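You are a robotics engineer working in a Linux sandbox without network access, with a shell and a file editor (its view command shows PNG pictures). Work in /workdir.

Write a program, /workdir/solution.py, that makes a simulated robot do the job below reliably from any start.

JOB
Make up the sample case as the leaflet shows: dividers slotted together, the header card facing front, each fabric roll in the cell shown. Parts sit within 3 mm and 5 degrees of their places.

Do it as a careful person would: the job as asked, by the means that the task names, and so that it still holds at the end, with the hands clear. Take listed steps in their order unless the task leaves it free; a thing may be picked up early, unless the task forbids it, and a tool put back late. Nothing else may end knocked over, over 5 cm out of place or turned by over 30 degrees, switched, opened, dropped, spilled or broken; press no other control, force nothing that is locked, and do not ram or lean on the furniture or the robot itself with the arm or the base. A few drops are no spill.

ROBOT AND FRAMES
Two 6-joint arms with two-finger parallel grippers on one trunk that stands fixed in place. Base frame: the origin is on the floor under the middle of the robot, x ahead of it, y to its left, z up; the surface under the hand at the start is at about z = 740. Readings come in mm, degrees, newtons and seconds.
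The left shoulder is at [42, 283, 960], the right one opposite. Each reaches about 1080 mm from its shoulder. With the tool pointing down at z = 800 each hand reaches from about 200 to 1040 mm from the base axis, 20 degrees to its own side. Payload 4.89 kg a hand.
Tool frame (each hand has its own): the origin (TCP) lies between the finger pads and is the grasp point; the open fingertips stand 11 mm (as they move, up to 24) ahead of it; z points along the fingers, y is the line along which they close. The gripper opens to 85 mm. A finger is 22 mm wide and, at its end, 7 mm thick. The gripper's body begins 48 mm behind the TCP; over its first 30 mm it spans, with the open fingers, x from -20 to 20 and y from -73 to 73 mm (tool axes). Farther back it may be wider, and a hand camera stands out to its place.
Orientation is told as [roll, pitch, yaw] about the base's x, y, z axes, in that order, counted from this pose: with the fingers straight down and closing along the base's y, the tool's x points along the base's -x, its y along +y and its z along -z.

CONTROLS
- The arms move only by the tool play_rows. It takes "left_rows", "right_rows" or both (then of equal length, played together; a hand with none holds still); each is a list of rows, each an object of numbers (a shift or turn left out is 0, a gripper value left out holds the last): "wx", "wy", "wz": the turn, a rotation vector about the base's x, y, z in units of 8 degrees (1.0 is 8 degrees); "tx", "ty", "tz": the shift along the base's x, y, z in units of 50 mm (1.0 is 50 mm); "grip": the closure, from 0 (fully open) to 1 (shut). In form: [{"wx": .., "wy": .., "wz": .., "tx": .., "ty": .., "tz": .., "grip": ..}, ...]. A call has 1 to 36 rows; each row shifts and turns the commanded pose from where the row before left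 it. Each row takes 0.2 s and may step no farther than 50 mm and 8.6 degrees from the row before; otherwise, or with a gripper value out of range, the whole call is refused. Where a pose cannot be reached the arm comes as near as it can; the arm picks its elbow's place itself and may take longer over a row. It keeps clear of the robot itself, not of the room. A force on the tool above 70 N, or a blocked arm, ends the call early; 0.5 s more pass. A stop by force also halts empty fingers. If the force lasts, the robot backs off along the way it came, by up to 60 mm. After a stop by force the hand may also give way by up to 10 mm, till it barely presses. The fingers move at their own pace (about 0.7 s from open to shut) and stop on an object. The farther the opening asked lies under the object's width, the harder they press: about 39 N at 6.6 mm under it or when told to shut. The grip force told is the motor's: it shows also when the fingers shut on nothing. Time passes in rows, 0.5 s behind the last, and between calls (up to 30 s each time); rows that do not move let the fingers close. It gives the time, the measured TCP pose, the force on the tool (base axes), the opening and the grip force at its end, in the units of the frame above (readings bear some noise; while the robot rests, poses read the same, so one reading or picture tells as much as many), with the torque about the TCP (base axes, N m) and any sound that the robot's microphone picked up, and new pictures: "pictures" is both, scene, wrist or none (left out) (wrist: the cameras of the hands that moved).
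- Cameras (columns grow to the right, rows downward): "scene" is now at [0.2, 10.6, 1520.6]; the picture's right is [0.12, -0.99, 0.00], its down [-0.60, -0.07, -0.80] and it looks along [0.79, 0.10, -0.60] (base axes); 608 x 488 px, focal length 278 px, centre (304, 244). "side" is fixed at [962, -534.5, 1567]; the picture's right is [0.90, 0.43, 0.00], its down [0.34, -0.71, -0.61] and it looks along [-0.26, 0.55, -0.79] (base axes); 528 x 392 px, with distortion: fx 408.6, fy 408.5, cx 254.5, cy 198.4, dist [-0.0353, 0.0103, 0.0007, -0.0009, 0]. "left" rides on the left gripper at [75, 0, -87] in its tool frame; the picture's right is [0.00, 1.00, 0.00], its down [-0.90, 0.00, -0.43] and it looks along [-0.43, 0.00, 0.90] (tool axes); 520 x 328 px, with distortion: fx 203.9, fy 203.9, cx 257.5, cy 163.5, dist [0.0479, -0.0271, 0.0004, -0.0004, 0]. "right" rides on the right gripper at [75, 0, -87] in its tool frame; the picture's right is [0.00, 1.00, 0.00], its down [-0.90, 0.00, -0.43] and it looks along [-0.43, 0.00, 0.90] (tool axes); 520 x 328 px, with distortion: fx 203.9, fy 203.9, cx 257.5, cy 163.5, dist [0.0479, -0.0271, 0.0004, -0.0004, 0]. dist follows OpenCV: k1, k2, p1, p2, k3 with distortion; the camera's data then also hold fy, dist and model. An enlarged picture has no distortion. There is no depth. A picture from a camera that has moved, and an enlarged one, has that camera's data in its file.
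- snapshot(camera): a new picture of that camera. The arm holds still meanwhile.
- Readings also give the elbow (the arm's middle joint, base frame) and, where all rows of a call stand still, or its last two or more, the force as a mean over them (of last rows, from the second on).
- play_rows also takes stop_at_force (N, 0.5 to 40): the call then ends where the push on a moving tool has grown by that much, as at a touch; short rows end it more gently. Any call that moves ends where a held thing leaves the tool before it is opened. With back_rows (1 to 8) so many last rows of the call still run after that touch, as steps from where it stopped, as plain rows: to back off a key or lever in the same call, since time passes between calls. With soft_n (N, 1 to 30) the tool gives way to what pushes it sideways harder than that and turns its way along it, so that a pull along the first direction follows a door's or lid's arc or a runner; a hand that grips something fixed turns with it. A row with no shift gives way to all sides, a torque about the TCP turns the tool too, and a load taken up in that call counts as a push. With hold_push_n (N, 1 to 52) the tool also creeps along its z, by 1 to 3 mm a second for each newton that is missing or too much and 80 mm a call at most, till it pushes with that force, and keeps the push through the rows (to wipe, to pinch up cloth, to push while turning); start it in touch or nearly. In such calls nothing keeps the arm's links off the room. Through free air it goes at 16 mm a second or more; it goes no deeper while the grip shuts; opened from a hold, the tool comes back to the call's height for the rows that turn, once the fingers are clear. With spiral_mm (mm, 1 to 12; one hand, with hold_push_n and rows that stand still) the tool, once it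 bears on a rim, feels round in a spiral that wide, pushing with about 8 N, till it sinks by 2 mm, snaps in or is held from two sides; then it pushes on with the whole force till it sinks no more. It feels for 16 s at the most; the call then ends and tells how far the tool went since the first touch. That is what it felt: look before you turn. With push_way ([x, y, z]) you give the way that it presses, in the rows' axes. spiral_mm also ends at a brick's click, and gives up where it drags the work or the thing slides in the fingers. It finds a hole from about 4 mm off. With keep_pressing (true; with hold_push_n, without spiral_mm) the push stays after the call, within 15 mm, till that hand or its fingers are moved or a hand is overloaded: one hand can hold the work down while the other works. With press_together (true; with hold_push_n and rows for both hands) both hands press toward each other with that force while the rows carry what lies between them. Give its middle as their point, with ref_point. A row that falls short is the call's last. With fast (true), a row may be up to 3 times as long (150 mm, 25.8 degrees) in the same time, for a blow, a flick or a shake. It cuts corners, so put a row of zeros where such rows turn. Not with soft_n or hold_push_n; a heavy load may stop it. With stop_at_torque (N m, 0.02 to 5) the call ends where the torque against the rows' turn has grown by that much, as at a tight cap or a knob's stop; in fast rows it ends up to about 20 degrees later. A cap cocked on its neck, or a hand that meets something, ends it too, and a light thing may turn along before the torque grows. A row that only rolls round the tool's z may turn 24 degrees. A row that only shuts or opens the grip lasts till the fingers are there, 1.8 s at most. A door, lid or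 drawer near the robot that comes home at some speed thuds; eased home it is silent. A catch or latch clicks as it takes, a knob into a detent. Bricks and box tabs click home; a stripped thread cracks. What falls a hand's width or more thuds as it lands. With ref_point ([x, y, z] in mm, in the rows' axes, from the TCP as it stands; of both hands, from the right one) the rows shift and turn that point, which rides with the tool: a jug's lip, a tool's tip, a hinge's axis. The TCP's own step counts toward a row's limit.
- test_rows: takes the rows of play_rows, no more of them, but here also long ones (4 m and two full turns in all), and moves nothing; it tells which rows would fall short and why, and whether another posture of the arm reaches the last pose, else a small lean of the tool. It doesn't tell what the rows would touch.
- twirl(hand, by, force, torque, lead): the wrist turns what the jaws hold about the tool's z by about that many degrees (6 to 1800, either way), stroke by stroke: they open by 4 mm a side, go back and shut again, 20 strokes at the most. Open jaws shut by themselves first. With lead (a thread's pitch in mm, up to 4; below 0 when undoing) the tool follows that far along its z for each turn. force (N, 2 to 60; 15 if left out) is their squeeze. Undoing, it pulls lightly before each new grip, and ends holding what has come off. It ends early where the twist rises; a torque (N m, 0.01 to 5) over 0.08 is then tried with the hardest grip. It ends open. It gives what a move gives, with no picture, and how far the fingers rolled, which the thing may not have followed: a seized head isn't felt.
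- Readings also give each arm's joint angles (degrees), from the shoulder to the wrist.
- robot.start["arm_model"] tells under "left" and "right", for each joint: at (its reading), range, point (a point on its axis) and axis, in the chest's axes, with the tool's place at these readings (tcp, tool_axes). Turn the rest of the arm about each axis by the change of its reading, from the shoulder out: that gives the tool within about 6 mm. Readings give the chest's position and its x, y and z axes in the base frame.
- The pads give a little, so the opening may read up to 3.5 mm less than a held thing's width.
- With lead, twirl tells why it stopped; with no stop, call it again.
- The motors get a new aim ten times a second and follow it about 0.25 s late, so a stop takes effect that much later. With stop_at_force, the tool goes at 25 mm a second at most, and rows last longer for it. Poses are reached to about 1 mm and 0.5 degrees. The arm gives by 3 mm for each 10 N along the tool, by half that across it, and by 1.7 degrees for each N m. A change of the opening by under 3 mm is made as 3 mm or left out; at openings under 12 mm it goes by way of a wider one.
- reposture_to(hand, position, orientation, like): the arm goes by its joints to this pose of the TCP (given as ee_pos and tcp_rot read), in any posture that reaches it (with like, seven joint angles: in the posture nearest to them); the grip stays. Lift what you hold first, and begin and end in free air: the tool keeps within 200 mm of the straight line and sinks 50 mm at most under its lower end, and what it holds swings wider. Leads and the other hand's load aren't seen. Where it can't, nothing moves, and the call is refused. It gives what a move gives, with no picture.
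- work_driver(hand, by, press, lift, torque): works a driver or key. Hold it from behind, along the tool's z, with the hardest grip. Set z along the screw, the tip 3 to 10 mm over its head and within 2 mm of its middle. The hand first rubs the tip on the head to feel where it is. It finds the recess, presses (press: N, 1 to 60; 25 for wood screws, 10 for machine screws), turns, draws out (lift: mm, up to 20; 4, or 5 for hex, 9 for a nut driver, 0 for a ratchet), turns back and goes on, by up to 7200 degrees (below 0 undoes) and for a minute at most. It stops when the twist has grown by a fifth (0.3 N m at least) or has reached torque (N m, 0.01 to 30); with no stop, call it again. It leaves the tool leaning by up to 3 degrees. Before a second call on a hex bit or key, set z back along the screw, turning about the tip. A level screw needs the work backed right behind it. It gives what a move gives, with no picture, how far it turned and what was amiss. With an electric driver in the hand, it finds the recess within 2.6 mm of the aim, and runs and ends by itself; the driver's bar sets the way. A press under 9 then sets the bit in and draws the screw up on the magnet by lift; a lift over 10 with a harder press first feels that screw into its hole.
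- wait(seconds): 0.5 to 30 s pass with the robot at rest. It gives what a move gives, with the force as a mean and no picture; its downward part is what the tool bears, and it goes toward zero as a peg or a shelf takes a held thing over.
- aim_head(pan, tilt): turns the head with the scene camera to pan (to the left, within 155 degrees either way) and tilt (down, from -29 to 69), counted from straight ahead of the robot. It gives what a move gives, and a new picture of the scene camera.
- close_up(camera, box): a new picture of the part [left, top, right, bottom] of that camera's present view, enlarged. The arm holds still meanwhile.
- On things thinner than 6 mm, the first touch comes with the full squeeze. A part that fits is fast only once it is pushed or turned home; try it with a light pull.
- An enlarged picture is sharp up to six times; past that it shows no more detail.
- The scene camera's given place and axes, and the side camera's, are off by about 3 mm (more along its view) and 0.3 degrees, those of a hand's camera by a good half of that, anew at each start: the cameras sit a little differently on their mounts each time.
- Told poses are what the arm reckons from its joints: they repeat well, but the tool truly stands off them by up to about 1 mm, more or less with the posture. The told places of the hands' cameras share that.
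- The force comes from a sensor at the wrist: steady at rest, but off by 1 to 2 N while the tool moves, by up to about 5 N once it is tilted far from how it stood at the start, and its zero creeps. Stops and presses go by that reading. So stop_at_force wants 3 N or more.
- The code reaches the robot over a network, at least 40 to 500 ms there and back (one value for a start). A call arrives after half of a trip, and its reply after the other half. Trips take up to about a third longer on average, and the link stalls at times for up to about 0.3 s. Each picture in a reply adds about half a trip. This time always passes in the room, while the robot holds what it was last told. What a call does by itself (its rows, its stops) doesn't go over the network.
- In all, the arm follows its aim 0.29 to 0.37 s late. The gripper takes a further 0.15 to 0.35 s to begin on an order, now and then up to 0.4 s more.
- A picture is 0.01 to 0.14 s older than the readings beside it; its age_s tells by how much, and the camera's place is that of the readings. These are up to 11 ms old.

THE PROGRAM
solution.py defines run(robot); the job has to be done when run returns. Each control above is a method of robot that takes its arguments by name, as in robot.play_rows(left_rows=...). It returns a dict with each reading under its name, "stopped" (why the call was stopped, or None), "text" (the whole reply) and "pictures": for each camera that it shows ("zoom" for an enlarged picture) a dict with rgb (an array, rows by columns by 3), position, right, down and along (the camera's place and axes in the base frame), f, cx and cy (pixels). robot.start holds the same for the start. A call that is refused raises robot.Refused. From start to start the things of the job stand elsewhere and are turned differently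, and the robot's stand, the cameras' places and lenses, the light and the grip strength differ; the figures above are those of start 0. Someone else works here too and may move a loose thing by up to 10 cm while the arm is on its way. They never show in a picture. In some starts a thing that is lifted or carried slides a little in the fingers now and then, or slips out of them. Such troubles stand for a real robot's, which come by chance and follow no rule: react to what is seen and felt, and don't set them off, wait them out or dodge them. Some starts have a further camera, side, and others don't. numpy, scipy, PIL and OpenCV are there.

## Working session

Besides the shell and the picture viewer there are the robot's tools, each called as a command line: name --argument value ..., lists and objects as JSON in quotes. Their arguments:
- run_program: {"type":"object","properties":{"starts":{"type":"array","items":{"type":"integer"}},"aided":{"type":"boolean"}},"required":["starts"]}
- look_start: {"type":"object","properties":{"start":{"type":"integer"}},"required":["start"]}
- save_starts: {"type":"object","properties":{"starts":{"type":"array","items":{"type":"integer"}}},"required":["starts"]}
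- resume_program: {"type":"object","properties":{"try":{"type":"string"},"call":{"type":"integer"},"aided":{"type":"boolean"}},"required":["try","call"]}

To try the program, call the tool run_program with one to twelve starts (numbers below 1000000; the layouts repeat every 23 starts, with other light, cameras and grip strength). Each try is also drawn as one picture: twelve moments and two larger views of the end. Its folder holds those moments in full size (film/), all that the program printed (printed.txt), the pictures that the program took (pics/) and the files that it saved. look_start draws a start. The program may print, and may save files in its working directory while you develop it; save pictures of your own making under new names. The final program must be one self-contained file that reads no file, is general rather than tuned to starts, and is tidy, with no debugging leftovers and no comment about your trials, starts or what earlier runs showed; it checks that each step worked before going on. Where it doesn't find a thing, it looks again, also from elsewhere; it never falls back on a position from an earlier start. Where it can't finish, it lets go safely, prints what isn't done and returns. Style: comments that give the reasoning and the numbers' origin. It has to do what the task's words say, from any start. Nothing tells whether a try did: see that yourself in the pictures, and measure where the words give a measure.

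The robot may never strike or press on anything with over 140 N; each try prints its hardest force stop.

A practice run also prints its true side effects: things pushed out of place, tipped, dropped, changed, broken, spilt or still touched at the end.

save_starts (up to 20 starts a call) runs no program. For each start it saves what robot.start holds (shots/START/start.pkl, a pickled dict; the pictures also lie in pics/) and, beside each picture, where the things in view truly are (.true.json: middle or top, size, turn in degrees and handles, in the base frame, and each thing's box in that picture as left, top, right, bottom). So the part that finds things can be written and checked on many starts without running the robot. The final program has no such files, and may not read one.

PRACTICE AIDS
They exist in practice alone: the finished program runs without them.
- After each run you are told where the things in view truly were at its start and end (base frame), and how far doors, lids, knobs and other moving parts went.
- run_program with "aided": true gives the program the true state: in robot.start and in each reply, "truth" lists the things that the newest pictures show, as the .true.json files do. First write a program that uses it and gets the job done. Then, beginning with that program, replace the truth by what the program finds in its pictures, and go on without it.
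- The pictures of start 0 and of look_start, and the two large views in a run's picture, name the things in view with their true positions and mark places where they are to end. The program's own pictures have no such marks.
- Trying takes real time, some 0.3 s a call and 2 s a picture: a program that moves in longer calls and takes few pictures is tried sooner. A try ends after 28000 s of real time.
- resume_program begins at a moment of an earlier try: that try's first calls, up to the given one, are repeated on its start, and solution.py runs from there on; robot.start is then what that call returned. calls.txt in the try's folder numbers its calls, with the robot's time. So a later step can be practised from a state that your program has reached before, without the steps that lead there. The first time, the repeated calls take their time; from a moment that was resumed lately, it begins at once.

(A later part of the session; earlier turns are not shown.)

run_program --starts '[124,125,126,127,128,129,130,131,132,133,134,135]' --aided true

```text
start 124: the program ran to its end; ended at 393 s after 202 calls; force stops 0; side effects: none; picture: runs/047_start124/film.png
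truly, at the start (base frame, mm): sample case middle [832.0, 8.0, 769.0], turned -103.0 degrees; long divider middle [754.0, 269.0, 768.0], turned -121.0 degrees; cross divider middle [822.0, 227.0, 768.0], turned -121.0 degrees; long divider middle [788.0, 248.0, 768.0], turned -121.0 degrees; cross divider middle [857.0, 207.0, 768.0], turned -121.0 degrees; header card middle [888.0, 187.0, 810.0], turned -121.0 degrees; fabric roll middle [865.0, -239.0, 775.0], turned -81.0 degrees; fabric roll middle [937.0, -320.0, 775.0], turned -94.0 degrees; fabric roll middle [747.0, -152.0, 775.0], turned -90.0 degrees; fabric roll middle [914.0, -164.0, 775.0], turned -87.0 degrees; fabric roll middle [663.0, -238.0, 775.0], turned -105.0 degrees; fabric roll middle [931.0, -235.0, 775.0], turned -81.0 degrees; fabric roll middle [688.0, -110.0, 775.0], turned 10.0 degrees; fabric roll middle [751.0, -305.0, 775.0], turned -141.0 degrees; fabric roll middle [842.0, -144.0, 775.0], turned -82.0 degrees; slotted block middle [822.0, 227.0, 750.0], turned -121.0 degrees
truly, at the end (base frame, mm): sample case middle [825.0, -9.0, 769.0], turned -86.0 degrees; long divider middle [844.0, -8.0, 767.0], turned -86.0 degrees; cross divider middle [823.0, -35.0, 767.0], turned -176.0 degrees; long divider middle [797.0, -11.0, 767.0], turned 94.0 degrees; cross divider middle [819.0, 16.0, 767.0], turned -176.0 degrees; header card middle [903.0, -4.0, 809.0], turned -86.0 degrees; fabric roll middle [865.0, -239.0, 775.0], turned -81.0 degrees; fabric roll middle [937.0, -320.0, 775.0], turned -94.0 degrees; fabric roll middle [747.0, -152.0, 775.0], turned -90.0 degrees; fabric roll middle [914.0, -164.0, 775.0], turned -87.0 degrees; fabric roll middle [663.0, -238.0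, 775.0], turned -105.0 degrees; fabric roll middle [931.0, -235.0, 775.0], turned -81.0 degrees; fabric roll middle [688.0, -110.0, 775.0], turned 10.0 degrees; fabric roll middle [751.0, -305.0, 775.0], turned -141.0 degrees; fabric roll middle [842.0, -144.0, 775.0], turned -82.0 degrees
The case is made up.
SABOTAGE 1 5 [798.  -27.  860.7   0.2   0.2  93.9]
TROUBLE let go
STRAY 0.96 [814.71  16.5  774.72] [0.04 0.95 0.3 ] [ 1.   -0.04 -0.02]
GRIPS [817.83  77.31 819.38  -1.27  17.61 -92.43] 0 [('right', 40.0, 49.0), ('left', 3.0, 22.0)]
STRAY 0.77 [797.52 246.1  779.17] [-0.52 -0.85  0.  ] [ 0.69 -0.43 -0.58]
GRIPS [776.5  259.06 796.84 -54.41   0.1   58.42] 0 [('left', 3.0, 22.0), ('right', 3.0, 22.0), ('left', 3.0, 
TROUBLE the left fingers closed to 0 mm, not 3
STRAY 0.91 [794.45 248.19 768.84] [0.52 0.85 0.  ] [ 0.07 -0.04  1.  ]
CHECK 228282885 {'long ': (0.6, 0), 'cross': (1.2, 0), 'heade': (1.3, 0), 'fabri': (271.4, 0)}

start 125: the program ran to its end; ended at 613 s after 237 calls; force stops 0; side effects: none; picture: runs/047_start125/film.png
truly, at the start (base frame, mm): sample case middle [821.0, 20.0, 769.0], turned -91.0 degrees; long divider middle [726.0, 236.0, 768.0], turned -89.0 degrees; cross divider middle [806.0, 237.0, 768.0], turned -89.0 degrees; long divider middle [766.0, 237.0, 768.0], turned -89.0 degrees; cross divider middle [846.0, 238.0, 768.0], turned -89.0 degrees; header card middle [884.0, 238.0, 810.0], turned -89.0 degrees; fabric roll middle [857.0, -221.0, 775.0], turned -87.0 degrees; fabric roll middle [932.0, -278.0, 775.0], turned -90.0 degrees; fabric roll middle [667.0, -62.0, 775.0], turned -14.0 degrees; fabric roll middle [985.0, -107.0, 775.0], turned 49.0 degrees; fabric roll middle [693.0, -209.0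, 775.0], turned -116.0 degrees; fabric roll middle [1014.0, -178.0, 775.0], turned -121.0 degrees; fabric roll middle [734.0, -114.0, 775.0], turned 111.0 degrees; fabric roll middle [841.0, -332.0, 775.0], turned -108.0 degrees; fabric roll middle [818.0, -139.0, 775.0], turned -66.0 degrees; slotted block middle [806.0, 237.0, 750.0], turned -89.0 degrees
truly, at the end (base frame, mm): sample case middle [821.0, 17.0, 769.0], turned -91.0 degrees; long divider middle [839.0, 17.0, 767.0], turned -91.0 degrees; cross divider middle [806.0, 242.0, 768.0], turned -89.0 degrees; long divider middle [793.0, 17.0, 767.0], turned -91.0 degrees; cross divider middle [846.0, 238.0, 768.0], turned -89.0 degrees; header card middle [881.0, 235.0, 808.0], turned -179.0 degrees; fabric roll middle [857.0, -221.0, 775.0], turned -87.0 degrees; fabric roll middle [932.0, -278.0, 775.0], turned -90.0 degrees; fabric roll middle [667.0, -62.0, 775.0], turned -14.0 degrees; fabric roll middle [985.0, -107.0, 775.0], turned 49.0 degrees; fabric roll middle [693.0, -209.0, 775.0], turned -116.0 degrees; fabric roll middle [1014.0, -178.0, 775.0], turned -121.0 degrees; fabric roll middle [734.0, -114.0, 775.0], turned 111.0 degrees; fabric roll middle [841.0, -332.0, 775.0], turned -108.0 degrees; fabric roll middle [818.0, -139.0, 775.0], turned -66.0 degrees
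ed, as the left hand did not get there: it fell short.
DROP left [726.6 235.2 821.6  -0.1   0.1  90.6] from [726.6 235.3 797.1] 1.5 stopped in row 3 (left hand): the
TROUBLE the left hand lost what it held
STRAY 0.89 [725.75 236.23 768.46] [ 0.01 -1.    0.  ] [-0.  0.  1.]
SABOTAGE 2 4 [897.9  13.4 944.2   0.2  24.9  89.2]
TROUBLE let go
STRAY 0.96 [822.7   45.8  795.85] [-0.99  0.02 -0.13] [-0.02 -1.   -0.01]
GRIPS [870.32 113.88 813.22 -51.36  -7.18  -1.2 ] -38 [('left', 3.0, 33.4), ('right', 3.0, 22.0), ('left', 3.0
TROUBLE the left fingers closed to 0 mm, not 3
STRAY 0.95 [825.38  40.33 789.26] [-0.03 -1.   -0.  ] [ 1.   -0.03  0.  ]
SLIDE [-104.  104.   -0.] 15.26 [825.38  40.33 825.49   0.     0.   -26.38]
STRAY 0.96 [747.23 119.99 789.07] [-0.96  0.27 -0.02] [-0.25 -0.89  0.37]
GRIPS [729.46  58.14 821.48  47.99  -1.2  -15.43] 20 [('left', 3.0, 28.0), ('right', 3.0, 22.0), ('left', 3.0,
card BLOCKED [ 0.07 -0.27  4.52] [-0.9   0.31  4.  ] [ 0.04 -0.13  0.02] 62.42
card BLOCKED [-0.63 -0.07  4.72] [-0.6  -0.09  4.2 ] [ 0.05 -0.09  0.  ] 40.61
card BLOCKED [-2.15 -1.65  4.92] [-0.69  1.11  4.6 ] [-0.11 -0.11  0.11] 43.45
card BLOCKED [-3.31  0.97  5.12] [-0.9   0.11  3.9 ] [ 0.02 -0.16  0.05] 71.73
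card BLOCKED [-4.44 -1.32  5.12] [-0.69  1.11  4.  ] [-0.13 -0.1   0.09] 47.41
card BLOCKED [-5.2   2.09  5.02] [-1.    0.11  4.6 ] [-0.12 -0.28  0.04] 89.41
card BLOCKED [-7.46 -2.68  5.02] [-1.09  0.91  5.2 ] [ 0.09 -0.18  0.08] 62.67
TROUBLE the card part does not go in
STRAY 0.89 [887.12 234.52 808.09] [-0.03 -0.   -1.  ] [-0.01  1.   -0.  ]
SLIDE [ 88. 104.  -0.] 42.22 [887.12 234.52 844.33   0.     0.   -12.64]
SHORT left [892.1 235.6 890.5   0.5  -2.5 -12.8] [887.12 234.52 854.33   0.     0.   -12.64] t_elbow: [406.9, 
TROUBLE the left hand did not get there: it fell short
SHORT left [ 680.7   82.8 1044.3    0.1    1.7  -28.3] [ 685.64   81.82 1080.      0.      0.    -28.39]  -10.
TROUBLE the left hand did not get there: it fell short
STRAY 0.88 [880.14 234.46 808.  ] [ 0.09  0.   -1.  ] [-0.01  1.    0.  ]
SLIDE [ 96. 104.  -0.] 38.04 [880.14 234.46 844.24   0.     0.   -12.75]
SHORT left [882.6 235.9 890.7   0.7  -0.7 -12.8] [880.14 234.46 854.24   0.     0.   -12.75] ft_elbow: [405.2,
TROUBLE the left hand did not get there: it fell short
SHORT left [ 427.8  480.8 1024.     0.2    0.4    0.2] [ 430.  480. 1060.    0.    0.    0.] -30.0] left_elbow
CHECK 228282825 {'long ': (0.7, 0), 'cross': (199.7, 0), 'heade': (207.1, 90), 'fabri': (298.1, 0)}

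start 126: the program ran to its end; ended at 326 s after 176 calls; force stops 0; side effects: none; picture: runs/047_start126/film.png
truly, at the start (base frame, mm): sample case middle [768.0, 19.0, 769.0], turned -97.0 degrees; long divider middle [588.0, 241.0, 768.0], turned -87.0 degrees; cross divider middle [668.0, 245.0, 768.0], turned -87.0 degrees; long divider middle [628.0, 243.0, 768.0], turned -87.0 degrees; cross divider middle [708.0, 247.0, 768.0], turned -87.0 degrees; header card middle [745.0, 249.0, 810.0], turned -87.0 degrees; fabric roll middle [747.0, -197.0, 775.0], turned 164.0 degrees; fabric roll middle [865.0, -306.0, 775.0], turned -117.0 degrees; fabric roll middle [609.0, -120.0, 775.0], turned -109.0 degrees; fabric roll middle [838.0, -138.0, 775.0], turned -88.0 degrees; fabric roll middle [593.0, -285.0, 775.0], turned -100.0 degrees; fabric roll middle [828.0, -208.0, 775.0], turned -94.0 degrees; fabric roll middle [588.0, -207.0, 775.0], turned -102.0 degrees; fabric roll middle [672.0, -300.0, 775.0], turned -99.0 degrees; fabric roll middle [766.0, -127.0, 775.0], turned 31.0 degrees; slotted block middle [668.0, 245.0, 750.0], turned -87.0 degrees
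truly, at the end (base frame, mm): sample case middle [769.0, 19.0, 769.0], turned -97.0 degrees; long divider middle [787.0, 17.0, 767.0], turned -97.0 degrees; cross divider middle [760.0, -6.0, 767.0], turned 173.0 degrees; long divider middle [741.0, 23.0, 767.0], turned -97.0 degrees; cross divider middle [767.0, 45.0, 767.0], turned 173.0 degrees; header card middle [845.0, 11.0, 809.0], turned -97.0 degrees; fabric roll middle [747.0, -197.0, 775.0], turned 164.0 degrees; fabric roll middle [865.0, -306.0, 775.0], turned -117.0 degrees; fabric roll middle [609.0, -120.0, 775.0], turned -109.0 degrees; fabric roll middle [838.0, -138.0, 775.0], turned -88.0 degrees; fabric roll middle [593.0, -285.0, 775.0], turned -100.0 degrees; fabric roll middle [828.0, -208.0, 775.0], turned -94.0 degrees; fabric roll middle [588.0, -207.0, 775.0], turned -102.0 degrees; fabric roll middle [672.0, -300.0, 775.0], turned -99.0 degrees; fabric roll middle [766.0, -127.0, 775.0], turned 31.0 degrees
The case is made up.
SABOTAGE 1 0 [690.9 109.3 872.6  -0.1   0.1  86.7]
TROUBLE let go
STRAY 0.93 [647.22 203.67 781.18] [-0.01  1.   -0.  ] [-0.  0.  1.]
GRIPS [647.47 171.95 811.62  -0.08   0.14  90.52] 0 [('left', 3.0, 22.0), ('right', 3.0, 22.0), ('left', 3.0, 
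STRAY 0.91 [628.57 243.23 768.69] [ 0.05 -1.    0.  ] [0. 0. 1.]
CHECK 528282885 {'long ': (0.6, 0), 'cross': (1.0, 0), 'heade': (1.5, 0), 'fabri': (285.4, 0)}

start 127: the program ran to its end; ended at 403 s after 157 calls; force stops 0; side effects: none; picture: runs/047_start127/film.png
truly, at the start (base frame, mm): sample case middle [855.0, -25.0, 769.0], turned -95.0 degrees; long divider middle [793.0, 187.0, 768.0], turned -103.0 degrees; cross divider middle [871.0, 170.0, 768.0], turned -103.0 degrees; long divider middle [832.0, 178.0, 768.0], turned -103.0 degrees; cross divider middle [910.0, 161.0, 768.0], turned -103.0 degrees; header card middle [946.0, 153.0, 810.0], turned -103.0 degrees; fabric roll middle [867.0, -258.0, 775.0], turned 93.0 degrees; fabric roll middle [1004.0, -248.0, 775.0], turned -118.0 degrees; fabric roll middle [777.0, -179.0, 775.0], turned -110.0 degrees; fabric roll middle [931.0, -165.0, 775.0], turned -91.0 degrees; fabric roll middle [721.0, -308.0, 775.0], turned -72.0 degrees; fabric roll middle [936.0, -265.0, 775.0], turned -79.0 degrees; fabric roll middle [702.0, -213.0, 775.0], turned 128.0 degrees; fabric roll middle [964.0, -355.0, 775.0], turned -57.0 degrees; fabric roll middle [850.0, -158.0, 775.0], turned -95.0 degrees; slotted block middle [871.0, 170.0, 750.0], turned -103.0 degrees
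truly, at the end (base frame, mm): sample case middle [816.0, -34.0, 769.0], turned -83.0 degrees; long divider middle [835.0, -31.0, 767.0], turned -83.0 degrees; cross divider middle [837.0, 176.0, 768.0], turned -103.0 degrees; long divider middle [788.0, -37.0, 767.0], turned -83.0 degrees; cross divider middle [876.0, 167.0, 768.0], turned -103.0 degrees; header card middle [861.0, 134.0, 789.0], turned -102.0 degrees; fabric roll middle [867.0, -258.0, 775.0], turned 93.0 degrees; fabric roll middle [1004.0, -248.0, 775.0], turned -118.0 degrees; fabric roll middle [777.0, -179.0, 775.0], turned -110.0 degrees; fabric roll middle [931.0, -165.0, 775.0], turned -91.0 degrees; fabric roll middle [721.0, -308.0, 775.0], turned -72.0 degrees; fabric roll middle [936.0, -265.0, 775.0], turned -79.0 degrees; fabric roll middle [702.0, -213.0, 775.0], turned 128.0 degrees; fabric roll middle [964.0, -355.0, 775.0], turned -57.0 degrees; fabric roll middle [850.0, -158.0, 775.0], turned -95.0 degrees
Stopped, as the left fingers closed to 0 mm, not 3.  Not done: the header card, a cross divider, a cross divider, the roll for row 1 column 1, the roll for row 1 column 2, the roll for row 1 column 3, the roll for row 2 column 1, the roll for row 2 column 2, the roll for row 2 column 3, the roll for row 3 column 1, the roll for row 3 column 2, the roll for row 3 column 3.
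SABOTAGE 2 0 [898.9  10.9 953.8  -0.3  25.   92.5]
TROUBLE let go
STRAY 0.99 [848.   133.02 797.55] [ 0.96 -0.26 -0.1 ] [ 0.25  0.97 -0.06]
GRIPS [782.89 134.21 815.71 -48.     5.39  50.41] -38 [('right', 3.0, 33.4), ('left', 3.0, 22.0)]
TROUBLE the right fingers closed to 0 mm, not 3
STRAY 0.98 [858.11 136.98 795.9 ] [ 0.99 -0.11  0.09] [0.11 0.99 0.  ]
GRIPS [912.04 200.77 810.97 -51.88  -5.11  -6.11] -38 [('left', 3.0, 33.4), ('right', 3.0, 22.0), ('left', 3.0
TROUBLE the left fingers closed to 0 mm, not 3
STRAY 0.98 [856.8  130.67 797.31] [ 0.98 -0.17  0.06] [ 0.17  0.98 -0.1 ]
GRIPS [797.15  72.04 811.75  46.43  -3.45  -9.67] 38 [('left', 3.0, 33.4), ('right', 3.0, 22.0), ('left', 3.0,
TROUBLE the left fingers closed to 0 mm, not 3
CHECK 228282822 {'long ': (1.0, 0), 'cross': (189.0, 0), 'heade': (154.4, 90), 'fabri': (293.2, 0)}

start 128: the program ran to its end; ended at 240 s after 142 calls; force stops 0; side effects: none; picture: runs/047_start128/film.png
truly, at the start (base frame, mm): sample case middle [823.0, 11.0, 769.0], turned -84.0 degrees; long divider middle [748.0, 224.0, 768.0], turned -105.0 degrees; cross divider middle [825.0, 203.0, 768.0], turned -105.0 degrees; long divider middle [787.0, 213.0, 768.0], turned -105.0 degrees; cross divider middle [864.0, 192.0, 768.0], turned -105.0 degrees; header card middle [900.0, 183.0, 810.0], turned -105.0 degrees; fabric roll middle [865.0, -230.0, 775.0], turned -86.0 degrees; fabric roll middle [1041.0, -216.0, 775.0], turned -111.0 degrees; fabric roll middle [772.0, -146.0, 775.0], turned -173.0 degrees; fabric roll middle [973.0, -70.0, 775.0], turned 12.0 degrees; fabric roll middle [750.0, -330.0, 775.0], turned 3.0 degrees; fabric roll middle [927.0, -236.0, 775.0], turned -76.0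 degrees; fabric roll middle [706.0, -141.0, 775.0], turned -125.0 degrees; fabric roll middle [839.0, -330.0, 775.0], turned -128.0 degrees; fabric roll middle [927.0, -152.0, 775.0], turned -66.0 degrees; slotted block middle [825.0, 203.0, 750.0], turned -105.0 degrees
truly, at the end (base frame, mm): sample case middle [823.0, 11.0, 769.0], turned -84.0 degrees; long divider middle [842.0, 13.0, 767.0], turned -84.0 degrees; cross divider middle [821.0, -15.0, 767.0], turned -174.0 degrees; long divider middle [795.0, 8.0, 767.0], turned -84.0 degrees; cross divider middle [815.0, 36.0, 767.0], turned -174.0 degrees; header card middle [900.0, 20.0, 809.0], turned -84.0 degrees; fabric roll middle [865.0, -230.0, 775.0], turned -86.0 degrees; fabric roll middle [1041.0, -216.0, 775.0], turned -111.0 degrees; fabric roll middle [772.0, -146.0, 775.0], turned -173.0 degrees; fabric roll middle [973.0, -70.0, 775.0], turned 12.0 degrees; fabric roll middle [750.0, -330.0, 775.0], turned 3.0 degrees; fabric roll middle [927.0, -236.0, 775.0], turned -76.0 degrees; fabric roll middle [706.0, -141.0, 775.0], turned -125.0 degrees; fabric roll middle [839.0, -330.0, 775.0], turned -128.0 degrees; fabric roll middle [927.0, -152.0, 775.0], turned -66.0 degrees
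The case is made up.
SABOTAGE 0 -1 [788.1 128.3 872.6   0.   -0.1  83.7]
TROUBLE let go
STRAY 0.9 [747.77 224.36 769.07] [0.26 0.96 0.  ] [-0.  0.  1.]
CHECK 528282852 {'long ': (0.6, 0), 'cross': (0.4, 0), 'heade': (1.2, 0), 'fabri': (290.3, 0)}

start 129: the program ran to its end; ended at 260 s after 153 calls; force stops 0; side effects: none; picture: runs/047_start129/film.png
truly, at the start (base frame, mm): sample case middle [874.0, 62.0, 769.0], turned -108.0 degrees; long divider middle [808.0, 276.0, 768.0], turned -97.0 degrees; cross divider middle [887.0, 266.0, 768.0], turned -97.0 degrees; long divider middle [848.0, 271.0, 768.0], turned -97.0 degrees; cross divider middle [927.0, 260.0, 768.0], turned -97.0 degrees; header card middle [964.0, 256.0, 810.0], turned -97.0 degrees; fabric roll middle [859.0, -169.0, 775.0], turned -128.0 degrees; fabric roll middle [826.0, -314.0, 775.0], turned 25.0 degrees; fabric roll middle [722.0, -16.0, 775.0], turned -125.0 degrees; fabric roll middle [974.0, -87.0, 775.0], turned -95.0 degrees; fabric roll middle [672.0, -144.0, 775.0], turned -76.0 degrees; fabric roll middle [950.0, -190.0, 775.0], turned -123.0 degrees; fabric roll middle [773.0, -175.0, 775.0], turned -90.0 degrees; fabric roll middle [748.0, -267.0, 775.0], turned -79.0 degrees; fabric roll middle [790.0, -90.0, 775.0], turned -106.0 degrees; slotted block middle [887.0, 266.0, 750.0], turned -97.0 degrees
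truly, at the end (base frame, mm): sample case middle [849.0, 53.0, 769.0], turned -85.0 degrees; long divider middle [868.0, 55.0, 767.0], turned -85.0 degrees; cross divider middle [846.0, 28.0, 767.0], turned -175.0 degrees; long divider middle [821.0, 51.0, 767.0], turned -85.0 degrees; cross divider middle [842.0, 78.0, 767.0], turned -175.0 degrees; header card middle [926.0, 61.0, 809.0], turned -85.0 degrees; fabric roll middle [859.0, -169.0, 775.0], turned -128.0 degrees; fabric roll middle [826.0, -314.0, 775.0], turned 25.0 degrees; fabric roll middle [722.0, -16.0, 775.0], turned -125.0 degrees; fabric roll middle [974.0, -87.0, 775.0], turned -95.0 degrees; fabric roll middle [672.0, -144.0, 775.0], turned -76.0 degrees; fabric roll middle [950.0, -190.0, 775.0], turned -123.0 degrees; fabric roll middle [773.0, -175.0, 775.0], turned -90.0 degrees; fabric roll middle [748.0, -267.0, 775.0], turned -79.0 degrees; fabric roll middle [790.0, -90.0, 775.0], turned -106.0 degrees
The case is made up.
SABOTAGE 3 -1 [881.3 212.1 872.7  -0.1   0.1  59.3]
TROUBLE let go
STRAY 0.9 [900.35 262.51 768.69] [0.13 0.99 0.  ] [ 0. -0.  1.]
CHECK 588282888 {'long ': (0.7, 0), 'cross': (0.9, 0), 'heade': (1.4, 0), 'fabri': (312.7, 0)}

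start 130: the program ran to its end; ended at 339 s after 179 calls; force stops 0; side effects: none; picture: runs/047_start130/film.png
truly, at the start (base frame, mm): sample case middle [795.0, 113.0, 769.0], turned -92.0 degrees; long divider middle [716.0, 313.0, 768.0], turned -87.0 degrees; cross divider middle [796.0, 317.0, 768.0], turned -87.0 degrees; long divider middle [756.0, 315.0, 768.0], turned -87.0 degrees; cross divider middle [836.0, 319.0, 768.0], turned -87.0 degrees; header card middle [873.0, 320.0, 810.0], turned -87.0 degrees; fabric roll middle [766.0, -127.0, 775.0], turned -61.0 degrees; fabric roll middle [857.0, -193.0, 775.0], turned -101.0 degrees; fabric roll middle [674.0, -53.0, 775.0], turned -106.0 degrees; fabric roll middle [837.0, -20.0, 775.0], turned -158.0 degrees; fabric roll middle [584.0, -73.0, 775.0], turned -111.0 degrees; fabric roll middle [834.0, -83.0, 775.0], turned 4.0 degrees; fabric roll middle [557.0, 4.0, 775.0], turned -92.0 degrees; fabric roll middle [652.0, -178.0, 775.0], turned -62.0 degrees; fabric roll middle [757.0, -15.0, 775.0], turned -97.0 degrees; slotted block middle [796.0, 317.0, 750.0], turned -87.0 degrees
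truly, at the end (base frame, mm): sample case middle [795.0, 113.0, 769.0], turned -92.0 degrees; long divider middle [814.0, 112.0, 767.0], turned 88.0 degrees; cross divider middle [790.0, 87.0, 767.0], turned 178.0 degrees; long divider middle [767.0, 114.0, 767.0], turned -92.0 degrees; cross divider middle [792.0, 138.0, 767.0], turned 178.0 degrees; header card middle [872.0, 112.0, 809.0], turned -92.0 degrees; fabric roll middle [766.0, -127.0, 775.0], turned -61.0 degrees; fabric roll middle [857.0, -193.0, 775.0], turned -101.0 degrees; fabric roll middle [674.0, -53.0, 775.0], turned -106.0 degrees; fabric roll middle [837.0, -20.0, 775.0], turned -158.0 degrees; fabric roll middle [584.0, -73.0, 775.0], turned -111.0 degrees; fabric roll middle [834.0, -83.0, 775.0], turned 4.0 degrees; fabric roll middle [557.0, 4.0, 775.0], turned -92.0 degrees; fabric roll middle [652.0, -178.0, 775.0], turned -62.0 degrees; fabric roll middle [757.0, -15.0, 775.0], turned -97.0 degrees
The case is made up.
SABOTAGE 0 4 [812.7  96.2 860.8   0.1   0.   88.6]
TROUBLE let go
STRAY 0.95 [817.38 133.96 773.38] [-0.04 -0.95 -0.3 ] [ 1.   -0.04 -0.01]
GRIPS [817.28 126.81 796.44  -0.4   17.23 -92.19] 0 [('left', 40.0, 49.0), ('right', 3.0, 22.0), ('left', 3.0,
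STRAY 0.89 [715.46 316.1  769.09] [-0.05  1.   -0.  ] [0. 0. 1.]
CHECK 528282888 {'long ': (0.6, 0), 'cross': (1.3, 0), 'heade': (1.8, 0), 'fabri': (257.9, 0)}

start 131: the program ran to its end; ended at 417 s after 221 calls; force stops 0; side effects: none; picture: runs/047_start131/film.png
truly, at the start (base frame, mm): sample case middle [851.0, 157.0, 769.0], turned -105.0 degrees; long divider middle [676.0, 355.0, 768.0], turned -63.0 degrees; cross divider middle [747.0, 392.0, 768.0], turned -63.0 degrees; long divider middle [711.0, 374.0, 768.0], turned -63.0 degrees; cross divider middle [783.0, 410.0, 768.0], turned -63.0 degrees; header card middle [816.0, 427.0, 810.0], turned -63.0 degrees; fabric roll middle [794.0, -84.0, 775.0], turned -97.0 degrees; fabric roll middle [931.0, -142.0, 775.0], turned 155.0 degrees; fabric roll middle [687.0, 76.0, 775.0], turned -109.0 degrees; fabric roll middle [894.0, -1.0, 775.0], turned -90.0 degrees; fabric roll middle [713.0, -157.0, 775.0], turned -97.0 degrees; fabric roll middle [897.0, -66.0, 775.0], turned -65.0 degrees; fabric roll middle [617.0, 17.0, 775.0], turned -63.0 degrees; fabric roll middle [791.0, -171.0, 775.0], turned 131.0 degrees; fabric roll middle [738.0, -17.0, 775.0], turned 104.0 degrees; slotted block middle [747.0, 392.0, 750.0], turned -63.0 degrees
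truly, at the end (base frame, mm): sample case middle [837.0, 141.0, 769.0], turned -88.0 degrees; long divider middle [856.0, 142.0, 767.0], turned -87.0 degrees; cross divider middle [834.0, 115.0, 767.0], turned -177.0 degrees; long divider middle [809.0, 140.0, 767.0], turned 92.0 degrees; cross divider middle [832.0, 166.0, 767.0], turned -178.0 degrees; header card middle [914.0, 145.0, 809.0], turned -88.0 degrees; fabric roll middle [794.0, -84.0, 775.0], turned -97.0 degrees; fabric roll middle [931.0, -142.0, 775.0], turned 155.0 degrees; fabric roll middle [687.0, 76.0, 775.0], turned -109.0 degrees; fabric roll middle [894.0, -1.0, 775.0], turned -90.0 degrees; fabric roll middle [713.0, -157.0, 775.0], turned -97.0 degrees; fabric roll middle [897.0, -66.0, 775.0], turned -65.0 degrees; fabric roll middle [617.0, 17.0, 775.0], turned -63.0 degrees; fabric roll middle [791.0, -171.0, 775.0], turned 131.0 degrees; fabric roll middle [738.0, -17.0, 775.0], turned 104.0 degrees
The case is made up.
SABOTAGE 1 -1 [753.4 266.3 872.2   0.1   0.  106.5]
TROUBLE let go
STRAY 0.91 [713.43 370.67 768.89] [-0.45  0.89  0.  ] [-0. -0.  1.]
GRIPS [713.39 370.64 797.25  -0.1   -0.01 117.01] 0 [('left', 3.0, 22.0)]
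STRAY 0.9 [712.15 374.65 769.37] [-0.45  0.89  0.  ] [0. 0. 1.]
DROP left [782.7 186.9 872.6   0.3  -0.2  98.1] from [712.2 373.7 795.8] 3.7 stopped in row 8 (left hand): the
TROUBLE the left hand lost what it held
STRAY 0.94 [744.8  295.78 794.93] [ 0.31 -0.93  0.18] [-0.    0.18  0.98]
GRIPS [744.78 301.   822.81  -3.28 -10.09 -71.64] 0 [('left', 3.0, 22.0)]
STRAY 0.87 [712.66 374.53 769.48] [ 0.45 -0.89 -0.  ] [ 0. -0.  1.]
CHECK 828282888 {'long ': (0.6, 0), 'cross': (1.2, 0), 'heade': (1.4, 0), 'fabri': (259.3, 0)}

start 132: the program ran to its end; ended at 335 s after 123 calls; force stops 0; side effects: none; picture: runs/047_start132/film.png
truly, at the start (base frame, mm): sample case middle [824.0, -31.0, 769.0], turned -83.0 degrees; long divider middle [782.0, 164.0, 768.0], turned -77.0 degrees; cross divider middle [860.0, 182.0, 768.0], turned -77.0 degrees; long divider middle [821.0, 173.0, 768.0], turned -77.0 degrees; cross divider middle [899.0, 191.0, 768.0], turned -77.0 degrees; header card middle [935.0, 199.0, 810.0], turned -77.0 degrees; fabric roll middle [857.0, -265.0, 775.0], turned -99.0 degrees; fabric roll middle [930.0, -386.0, 775.0], turned -93.0 degrees; fabric roll middle [687.0, -123.0, 775.0], turned -84.0 degrees; fabric roll middle [968.0, -166.0, 775.0], turned -73.0 degrees; fabric roll middle [713.0, -261.0, 775.0], turned -85.0 degrees; fabric roll middle [953.0, -248.0, 775.0], turned 101.0 degrees; fabric roll middle [764.0, -192.0, 775.0], turned -62.0 degrees; fabric roll middle [866.0, -331.0, 775.0], turned -92.0 degrees; fabric roll middle [897.0, -183.0, 775.0], turned -79.0 degrees; slotted block middle [860.0, 182.0, 750.0], turned -77.0 degrees
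truly, at the end (base frame, mm): sample case middle [824.0, -31.0, 769.0], turned -83.0 degrees; long divider middle [843.0, -28.0, 767.0], turned -83.0 degrees; cross divider middle [861.0, 182.0, 768.0], turned -77.0 degrees; long divider middle [796.0, -35.0, 767.0], turned -83.0 degrees; cross divider middle [900.0, 191.0, 768.0], turned -77.0 degrees; header card middle [981.0, 108.0, 753.0], turned -86.0 degrees; fabric roll middle [857.0, -265.0, 775.0], turned -99.0 degrees; fabric roll middle [930.0, -386.0, 775.0], turned -93.0 degrees; fabric roll middle [687.0, -123.0, 775.0], turned -84.0 degrees; fabric roll middle [968.0, -166.0, 775.0], turned -73.0 degrees; fabric roll middle [713.0, -261.0, 775.0], turned -85.0 degrees; fabric roll middle [953.0, -248.0, 775.0], turned 101.0 degrees; fabric roll middle [764.0, -192.0, 775.0], turned -62.0 degrees; fabric roll middle [866.0, -331.0, 775.0], turned -92.0 degrees; fabric roll middle [897.0, -183.0, 775.0], turned -79.0 degrees
Stopped, as the left fingers closed to 0 mm, not 3.  Not done: the header card, a cross divider, a cross divider, the roll for row 1 column 1, the roll for row 1 column 2, the roll for row 1 column 3, the roll for row 2 column 1, the roll for row 2 column 2, the roll for row 2 column 3, the roll for row 3 column 1, the roll for row 3 column 2, the roll for row 3 column 3.
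SABOTAGE 2 1 [906.4  13.1 956.   -0.1  25.   98.4]
TROUBLE let go
STRAY 0.95 [976.98 123.78 760.82] [0.99 0.09 0.05] [-0.1   0.95  0.29]
GRIPS [993.66 192.39 788.79 -52.93  -3.01   4.97] -20 [('left', 3.0, 28.0), ('right', 3.0, 22.0), ('left', 3.0
TROUBLE the left fingers closed to 0 mm, not 3
STRAY 0.95 [977.2  118.59 761.18] [1.   0.08 0.02] [-0.08  0.96  0.28]
GRIPS [995.38 187.55 787.31 -53.96  -1.39   4.36] -20 [('left', 3.0, 28.0), ('right', 3.0, 22.0), ('left', 3.0
TROUBLE the left fingers closed to 0 mm, not 3
STRAY 0.95 [977.35 113.79 760.48] [0.99 0.09 0.05] [-0.1   0.95  0.28]
GRIPS [993.68 182.91 787.4  -53.69  -2.6    5.44] -20 [('left', 3.0, 28.0), ('right', 3.0, 22.0), ('left', 3.0
TROUBLE the left fingers closed to 0 mm, not 3
CHECK 528282852 {'long ': (1.0, 0), 'cross': (214.5, 0), 'heade': (162.7, 89), 'fabri': (315.0, 0)}

start 133: the program ran to its end; ended at 472 s after 191 calls; force stops 0; side effects: none; picture: runs/047_start133/film.png
truly, at the start (base frame, mm): sample case middle [843.0, 126.0, 769.0], turned 93.0 degrees; long divider middle [795.0, 342.0, 768.0], turned -97.0 degrees; cross divider middle [875.0, 332.0, 768.0], turned -97.0 degrees; long divider middle [835.0, 337.0, 768.0], turned -97.0 degrees; cross divider middle [914.0, 328.0, 768.0], turned -97.0 degrees; header card middle [951.0, 323.0, 810.0], turned -97.0 degrees; fabric roll middle [796.0, -132.0, 775.0], turned 13.0 degrees; fabric roll middle [892.0, -210.0, 775.0], turned -67.0 degrees; fabric roll middle [636.0, 85.0, 775.0], turned -119.0 degrees; fabric roll middle [912.0, -41.0, 775.0], turned -132.0 degrees; fabric roll middle [634.0, -56.0, 775.0], turned -107.0 degrees; fabric roll middle [889.0, -132.0, 775.0], turned -127.0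 degrees; fabric roll middle [705.0, -88.0, 775.0], turned -90.0 degrees; fabric roll middle [803.0, -219.0, 775.0], turned -123.0 degrees; fabric roll middle [832.0, -26.0, 775.0], turned -87.0 degrees; slotted block middle [875.0, 332.0, 750.0], turned -97.0 degrees
truly, at the end (base frame, mm): sample case middle [787.0, 110.0, 769.0], turned -62.0 degrees; long divider middle [803.0, 118.0, 767.0], turned -62.0 degrees; cross divider middle [794.0, 84.0, 767.0], turned -152.0 degrees; long divider middle [762.0, 96.0, 767.0], turned -62.0 degrees; cross divider middle [771.0, 130.0, 767.0], turned -152.0 degrees; header card middle [855.0, 147.0, 809.0], turned -62.0 degrees; fabric roll middle [796.0, -132.0, 775.0], turned 13.0 degrees; fabric roll middle [892.0, -210.0, 775.0], turned -67.0 degrees; fabric roll middle [636.0, 85.0, 775.0], turned -119.0 degrees; fabric roll middle [912.0, -41.0, 775.0], turned -132.0 degrees; fabric roll middle [634.0, -56.0, 775.0], turned -107.0 degrees; fabric roll middle [889.0, -132.0, 775.0], turned -127.0 degrees; fabric roll middle [705.0, -88.0, 775.0], turned -90.0 degrees; fabric roll middle [803.0, -219.0, 775.0], turned -123.0 degrees; fabric roll middle [832.0, -26.0, 775.0], turned -87.0 degrees
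The case is made up.
SABOTAGE 2 4 [857.  140.1 944.1  -0.1  24.9 117.3]
TROUBLE let go
STRAY 0.9 [864.77 150.43 802.93] [-0.41  0.91  0.  ] [-0.1  -0.05  0.99]
GRIPS [853.59 156.61 871.09  -7.12  24.74 110.9 ] 0 [('left', 3.0, 22.0)]
STRAY 0.7 [937.04 321.54 810.66] [ 0.14  0.99 -0.  ] [0. 0. 1.]
STRAY 0.7 [937.04 321.58 810.6 ] [ 0.14  0.99 -0.  ] [0. 0. 1.]
STRAY 0.35
CHECK 886285885 {'long ': (0.8, 0), 'cross': (1.3, 0), 'heade': (1.0, 0), 'fabri': (281.0, 0)}

start 134: the program ran to its end; ended at 355 s after 187 calls; force stops 0; side effects: none; picture: runs/047_start134/film.png
truly, at the start (base frame, mm): sample case middle [831.0, 51.0, 769.0], turned -98.0 degrees; long divider middle [663.0, 281.0, 768.0], turned -96.0 degrees; cross divider middle [742.0, 272.0, 768.0], turned -96.0 degrees; long divider middle [703.0, 276.0, 768.0], turned -96.0 degrees; cross divider middle [782.0, 267.0, 768.0], turned -96.0 degrees; header card middle [819.0, 263.0, 810.0], turned -96.0 degrees; fabric roll middle [849.0, -173.0, 775.0], turned -76.0 degrees; fabric roll middle [991.0, -266.0, 775.0], turned -74.0 degrees; fabric roll middle [721.0, -111.0, 775.0], turned -97.0 degrees; fabric roll middle [990.0, -14.0, 775.0], turned -108.0 degrees; fabric roll middle [745.0, -242.0, 775.0], turned -122.0 degrees; fabric roll middle [934.0, -136.0, 775.0], turned -89.0 degrees; fabric roll middle [780.0, -117.0, 775.0], turned -88.0 degrees; fabric roll middle [867.0, -275.0, 775.0], turned 0.0 degrees; fabric roll middle [842.0, -110.0, 775.0], turned -93.0 degrees; slotted block middle [742.0, 272.0, 750.0], turned -96.0 degrees
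truly, at the end (base frame, mm): sample case middle [830.0, 51.0, 769.0], turned -92.0 degrees; long divider middle [849.0, 50.0, 767.0], turned -92.0 degrees; cross divider middle [824.0, 26.0, 767.0], turned -2.0 degrees; long divider middle [802.0, 52.0, 767.0], turned -92.0 degrees; cross divider middle [827.0, 76.0, 767.0], turned 178.0 degrees; header card middle [907.0, 49.0, 809.0], turned -92.0 degrees; fabric roll middle [849.0, -173.0, 775.0], turned -76.0 degrees; fabric roll middle [991.0, -266.0, 775.0], turned -74.0 degrees; fabric roll middle [721.0, -111.0, 775.0], turned -97.0 degrees; fabric roll middle [990.0, -14.0, 775.0], turned -108.0 degrees; fabric roll middle [745.0, -242.0, 775.0], turned -122.0 degrees; fabric roll middle [934.0, -136.0, 775.0], turned -89.0 degrees; fabric roll middle [780.0, -117.0, 775.0], turned -88.0 degrees; fabric roll middle [867.0, -275.0, 775.0], turned 0.0 degrees; fabric roll middle [842.0, -110.0, 775.0], turned -93.0 degrees
The case is made up.
SABOTAGE 4 1 [775.8 163.1 872.1   0.2   0.   44.7]
TROUBLE let go
STRAY 0.91 [774.25 226.44 762.85] [ 0.32  0.95 -0.  ] [ 0.95 -0.32 -0.  ]
GRIPS [ 753.17  163.74  787.     -0.03   -0.01 -108.59] 0 [('right', 40.0, 49.0), ('left', 3.0, 22.0)]
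STRAY 0.92 [741.98 268.43 768.82] [-0.11 -0.99  0.  ] [0. 0. 1.]
CHECK 228282825 {'long ': (0.6, 0), 'cross': (1.3, 0), 'heade': (0.9, 0), 'fabri': (290.9, 0)}

start 135: the program ran to its end; ended at 307 s after 162 calls; force stops 0; side effects: none; picture: runs/047_start135/film.png
truly, at the start (base frame, mm): sample case middle [764.0, 74.0, 769.0], turned -96.0 degrees; long divider middle [681.0, 298.0, 768.0], turned -104.0 degrees; cross divider middle [759.0, 278.0, 768.0], turned -104.0 degrees; long divider middle [720.0, 288.0, 768.0], turned -104.0 degrees; cross divider middle [797.0, 268.0, 768.0], turned -104.0 degrees; header card middle [833.0, 259.0, 810.0], turned -104.0 degrees; fabric roll middle [800.0, -169.0, 775.0], turned -95.0 degrees; fabric roll middle [872.0, -256.0, 775.0], turned -127.0 degrees; fabric roll middle [635.0, -72.0, 775.0], turned -82.0 degrees; fabric roll middle [908.0, 19.0, 775.0], turned -66.0 degrees; fabric roll middle [667.0, -170.0, 775.0], turned 91.0 degrees; fabric roll middle [891.0, -168.0, 775.0], turned -82.0 degrees; fabric roll middle [737.0, -154.0, 775.0], turned -78.0 degrees; fabric roll middle [760.0, -256.0, 775.0], turned -119.0 degrees; fabric roll middle [848.0, -77.0, 775.0], turned -80.0 degrees; slotted block middle [759.0, 278.0, 750.0], turned -104.0 degrees
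truly, at the end (base frame, mm): sample case middle [764.0, 74.0, 769.0], turned -96.0 degrees; long divider middle [782.0, 71.0, 767.0], turned -96.0 degrees; cross divider middle [757.0, 49.0, 767.0], turned -6.0 degrees; long divider middle [736.0, 76.0, 767.0], turned -96.0 degrees; cross divider middle [762.0, 99.0, 767.0], turned 174.0 degrees; header card middle [841.0, 66.0, 809.0], turned -96.0 degrees; fabric roll middle [800.0, -169.0, 775.0], turned -95.0 degrees; fabric roll middle [872.0, -256.0, 775.0], turned -127.0 degrees; fabric roll middle [635.0, -72.0, 775.0], turned -82.0 degrees; fabric roll middle [908.0, 19.0, 775.0], turned -66.0 degrees; fabric roll middle [667.0, -170.0, 775.0], turned 91.0 degrees; fabric roll middle [891.0, -168.0, 775.0], turned -82.0 degrees; fabric roll middle [737.0, -154.0, 775.0], turned -78.0 degrees; fabric roll middle [760.0, -256.0, 775.0], turned -119.0 degrees; fabric roll middle [848.0, -77.0, 775.0], turned -80.0 degrees
The case is made up.
SABOTAGE 4 0 [755.1 198.5 871.4   0.1   0.   46.1]
TROUBLE let go
STRAY 0.89 [755.77 246.27 781.01] [-0.44 -0.9  -0.01] [-0.01 -0.01  1.  ]
GRIPS [ 752.88  240.65  809.3     0.31    0.65 -115.86] 0 [('left', 3.0, 22.0)]
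STRAY 0.9 [758.8  276.14 768.73] [-0.25 -0.97  0.  ] [0. 0. 1.]
CHECK 228282522 {'long ': (1.1, 0), 'cross': (0.9, 0), 'heade': (0.7, 0), 'fabri': (284.1, 0)}
```

```bash
cd /workdir; ls; wc -l src/*.py; cat build.sh; ls runs | tail -20
```

```text
base0.py
build.sh
cat.py
dv.py
ed.py
lib.py
mont.py
pics
runs
shots
show_truth.py
solution.py
src
src_v1
src_v2
start0
t_106.py
t_b88.py
t_block.py
t_bset.py
t_bset2.py
t_cal.py
t_case.py
t_col.py
t_col2.py
t_col3.py
t_fall.py
t_grip.py
t_leaf.py
t_leaf0.py
t_leaf1.py
t_plan.py
t_plate.py
t_r4.py
t_rack.py
t_rack2.py
t_s90.py
t_swell.py
t_true.py
t_x.py
tools.py
v
x_card.py
x_check.py
x_dbg.py
x_drop.py
x_exp.py
x_parts.py
x_pdrop.py
x_pshots.py
x_resume.py
x_sab.py
x_stop.py
   181 src/10_head.py
   255 src/20_view.py
    74 src/30_case.py
    93 src/35_block.py
   161 src/40_rolls.py
    56 src/45_leaflet.py
   146 src/47_plates.py
   211 src/50_arm.py
   195 src/60_plan.py
   139 src/65_grips.py
   865 src/70_job.py
  2376 total
#!/bin/bash
cd /workdir; cat src/[0-9]*.py > lib.py; cp lib.py solution.py
for f in "$@"; do cat $f >> solution.py; done
python3 -c "import ast;ast.parse(open('solution.py').read())"
039_start49
040_start49
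041_start48
042_start120
043_start56
044_start120
045_start120
046_start56
047_start124
047_start125
047_start126
047_start127
047_start128
047_start129
047_start130
047_start131
047_start132
047_start133
047_start134
047_start135
```

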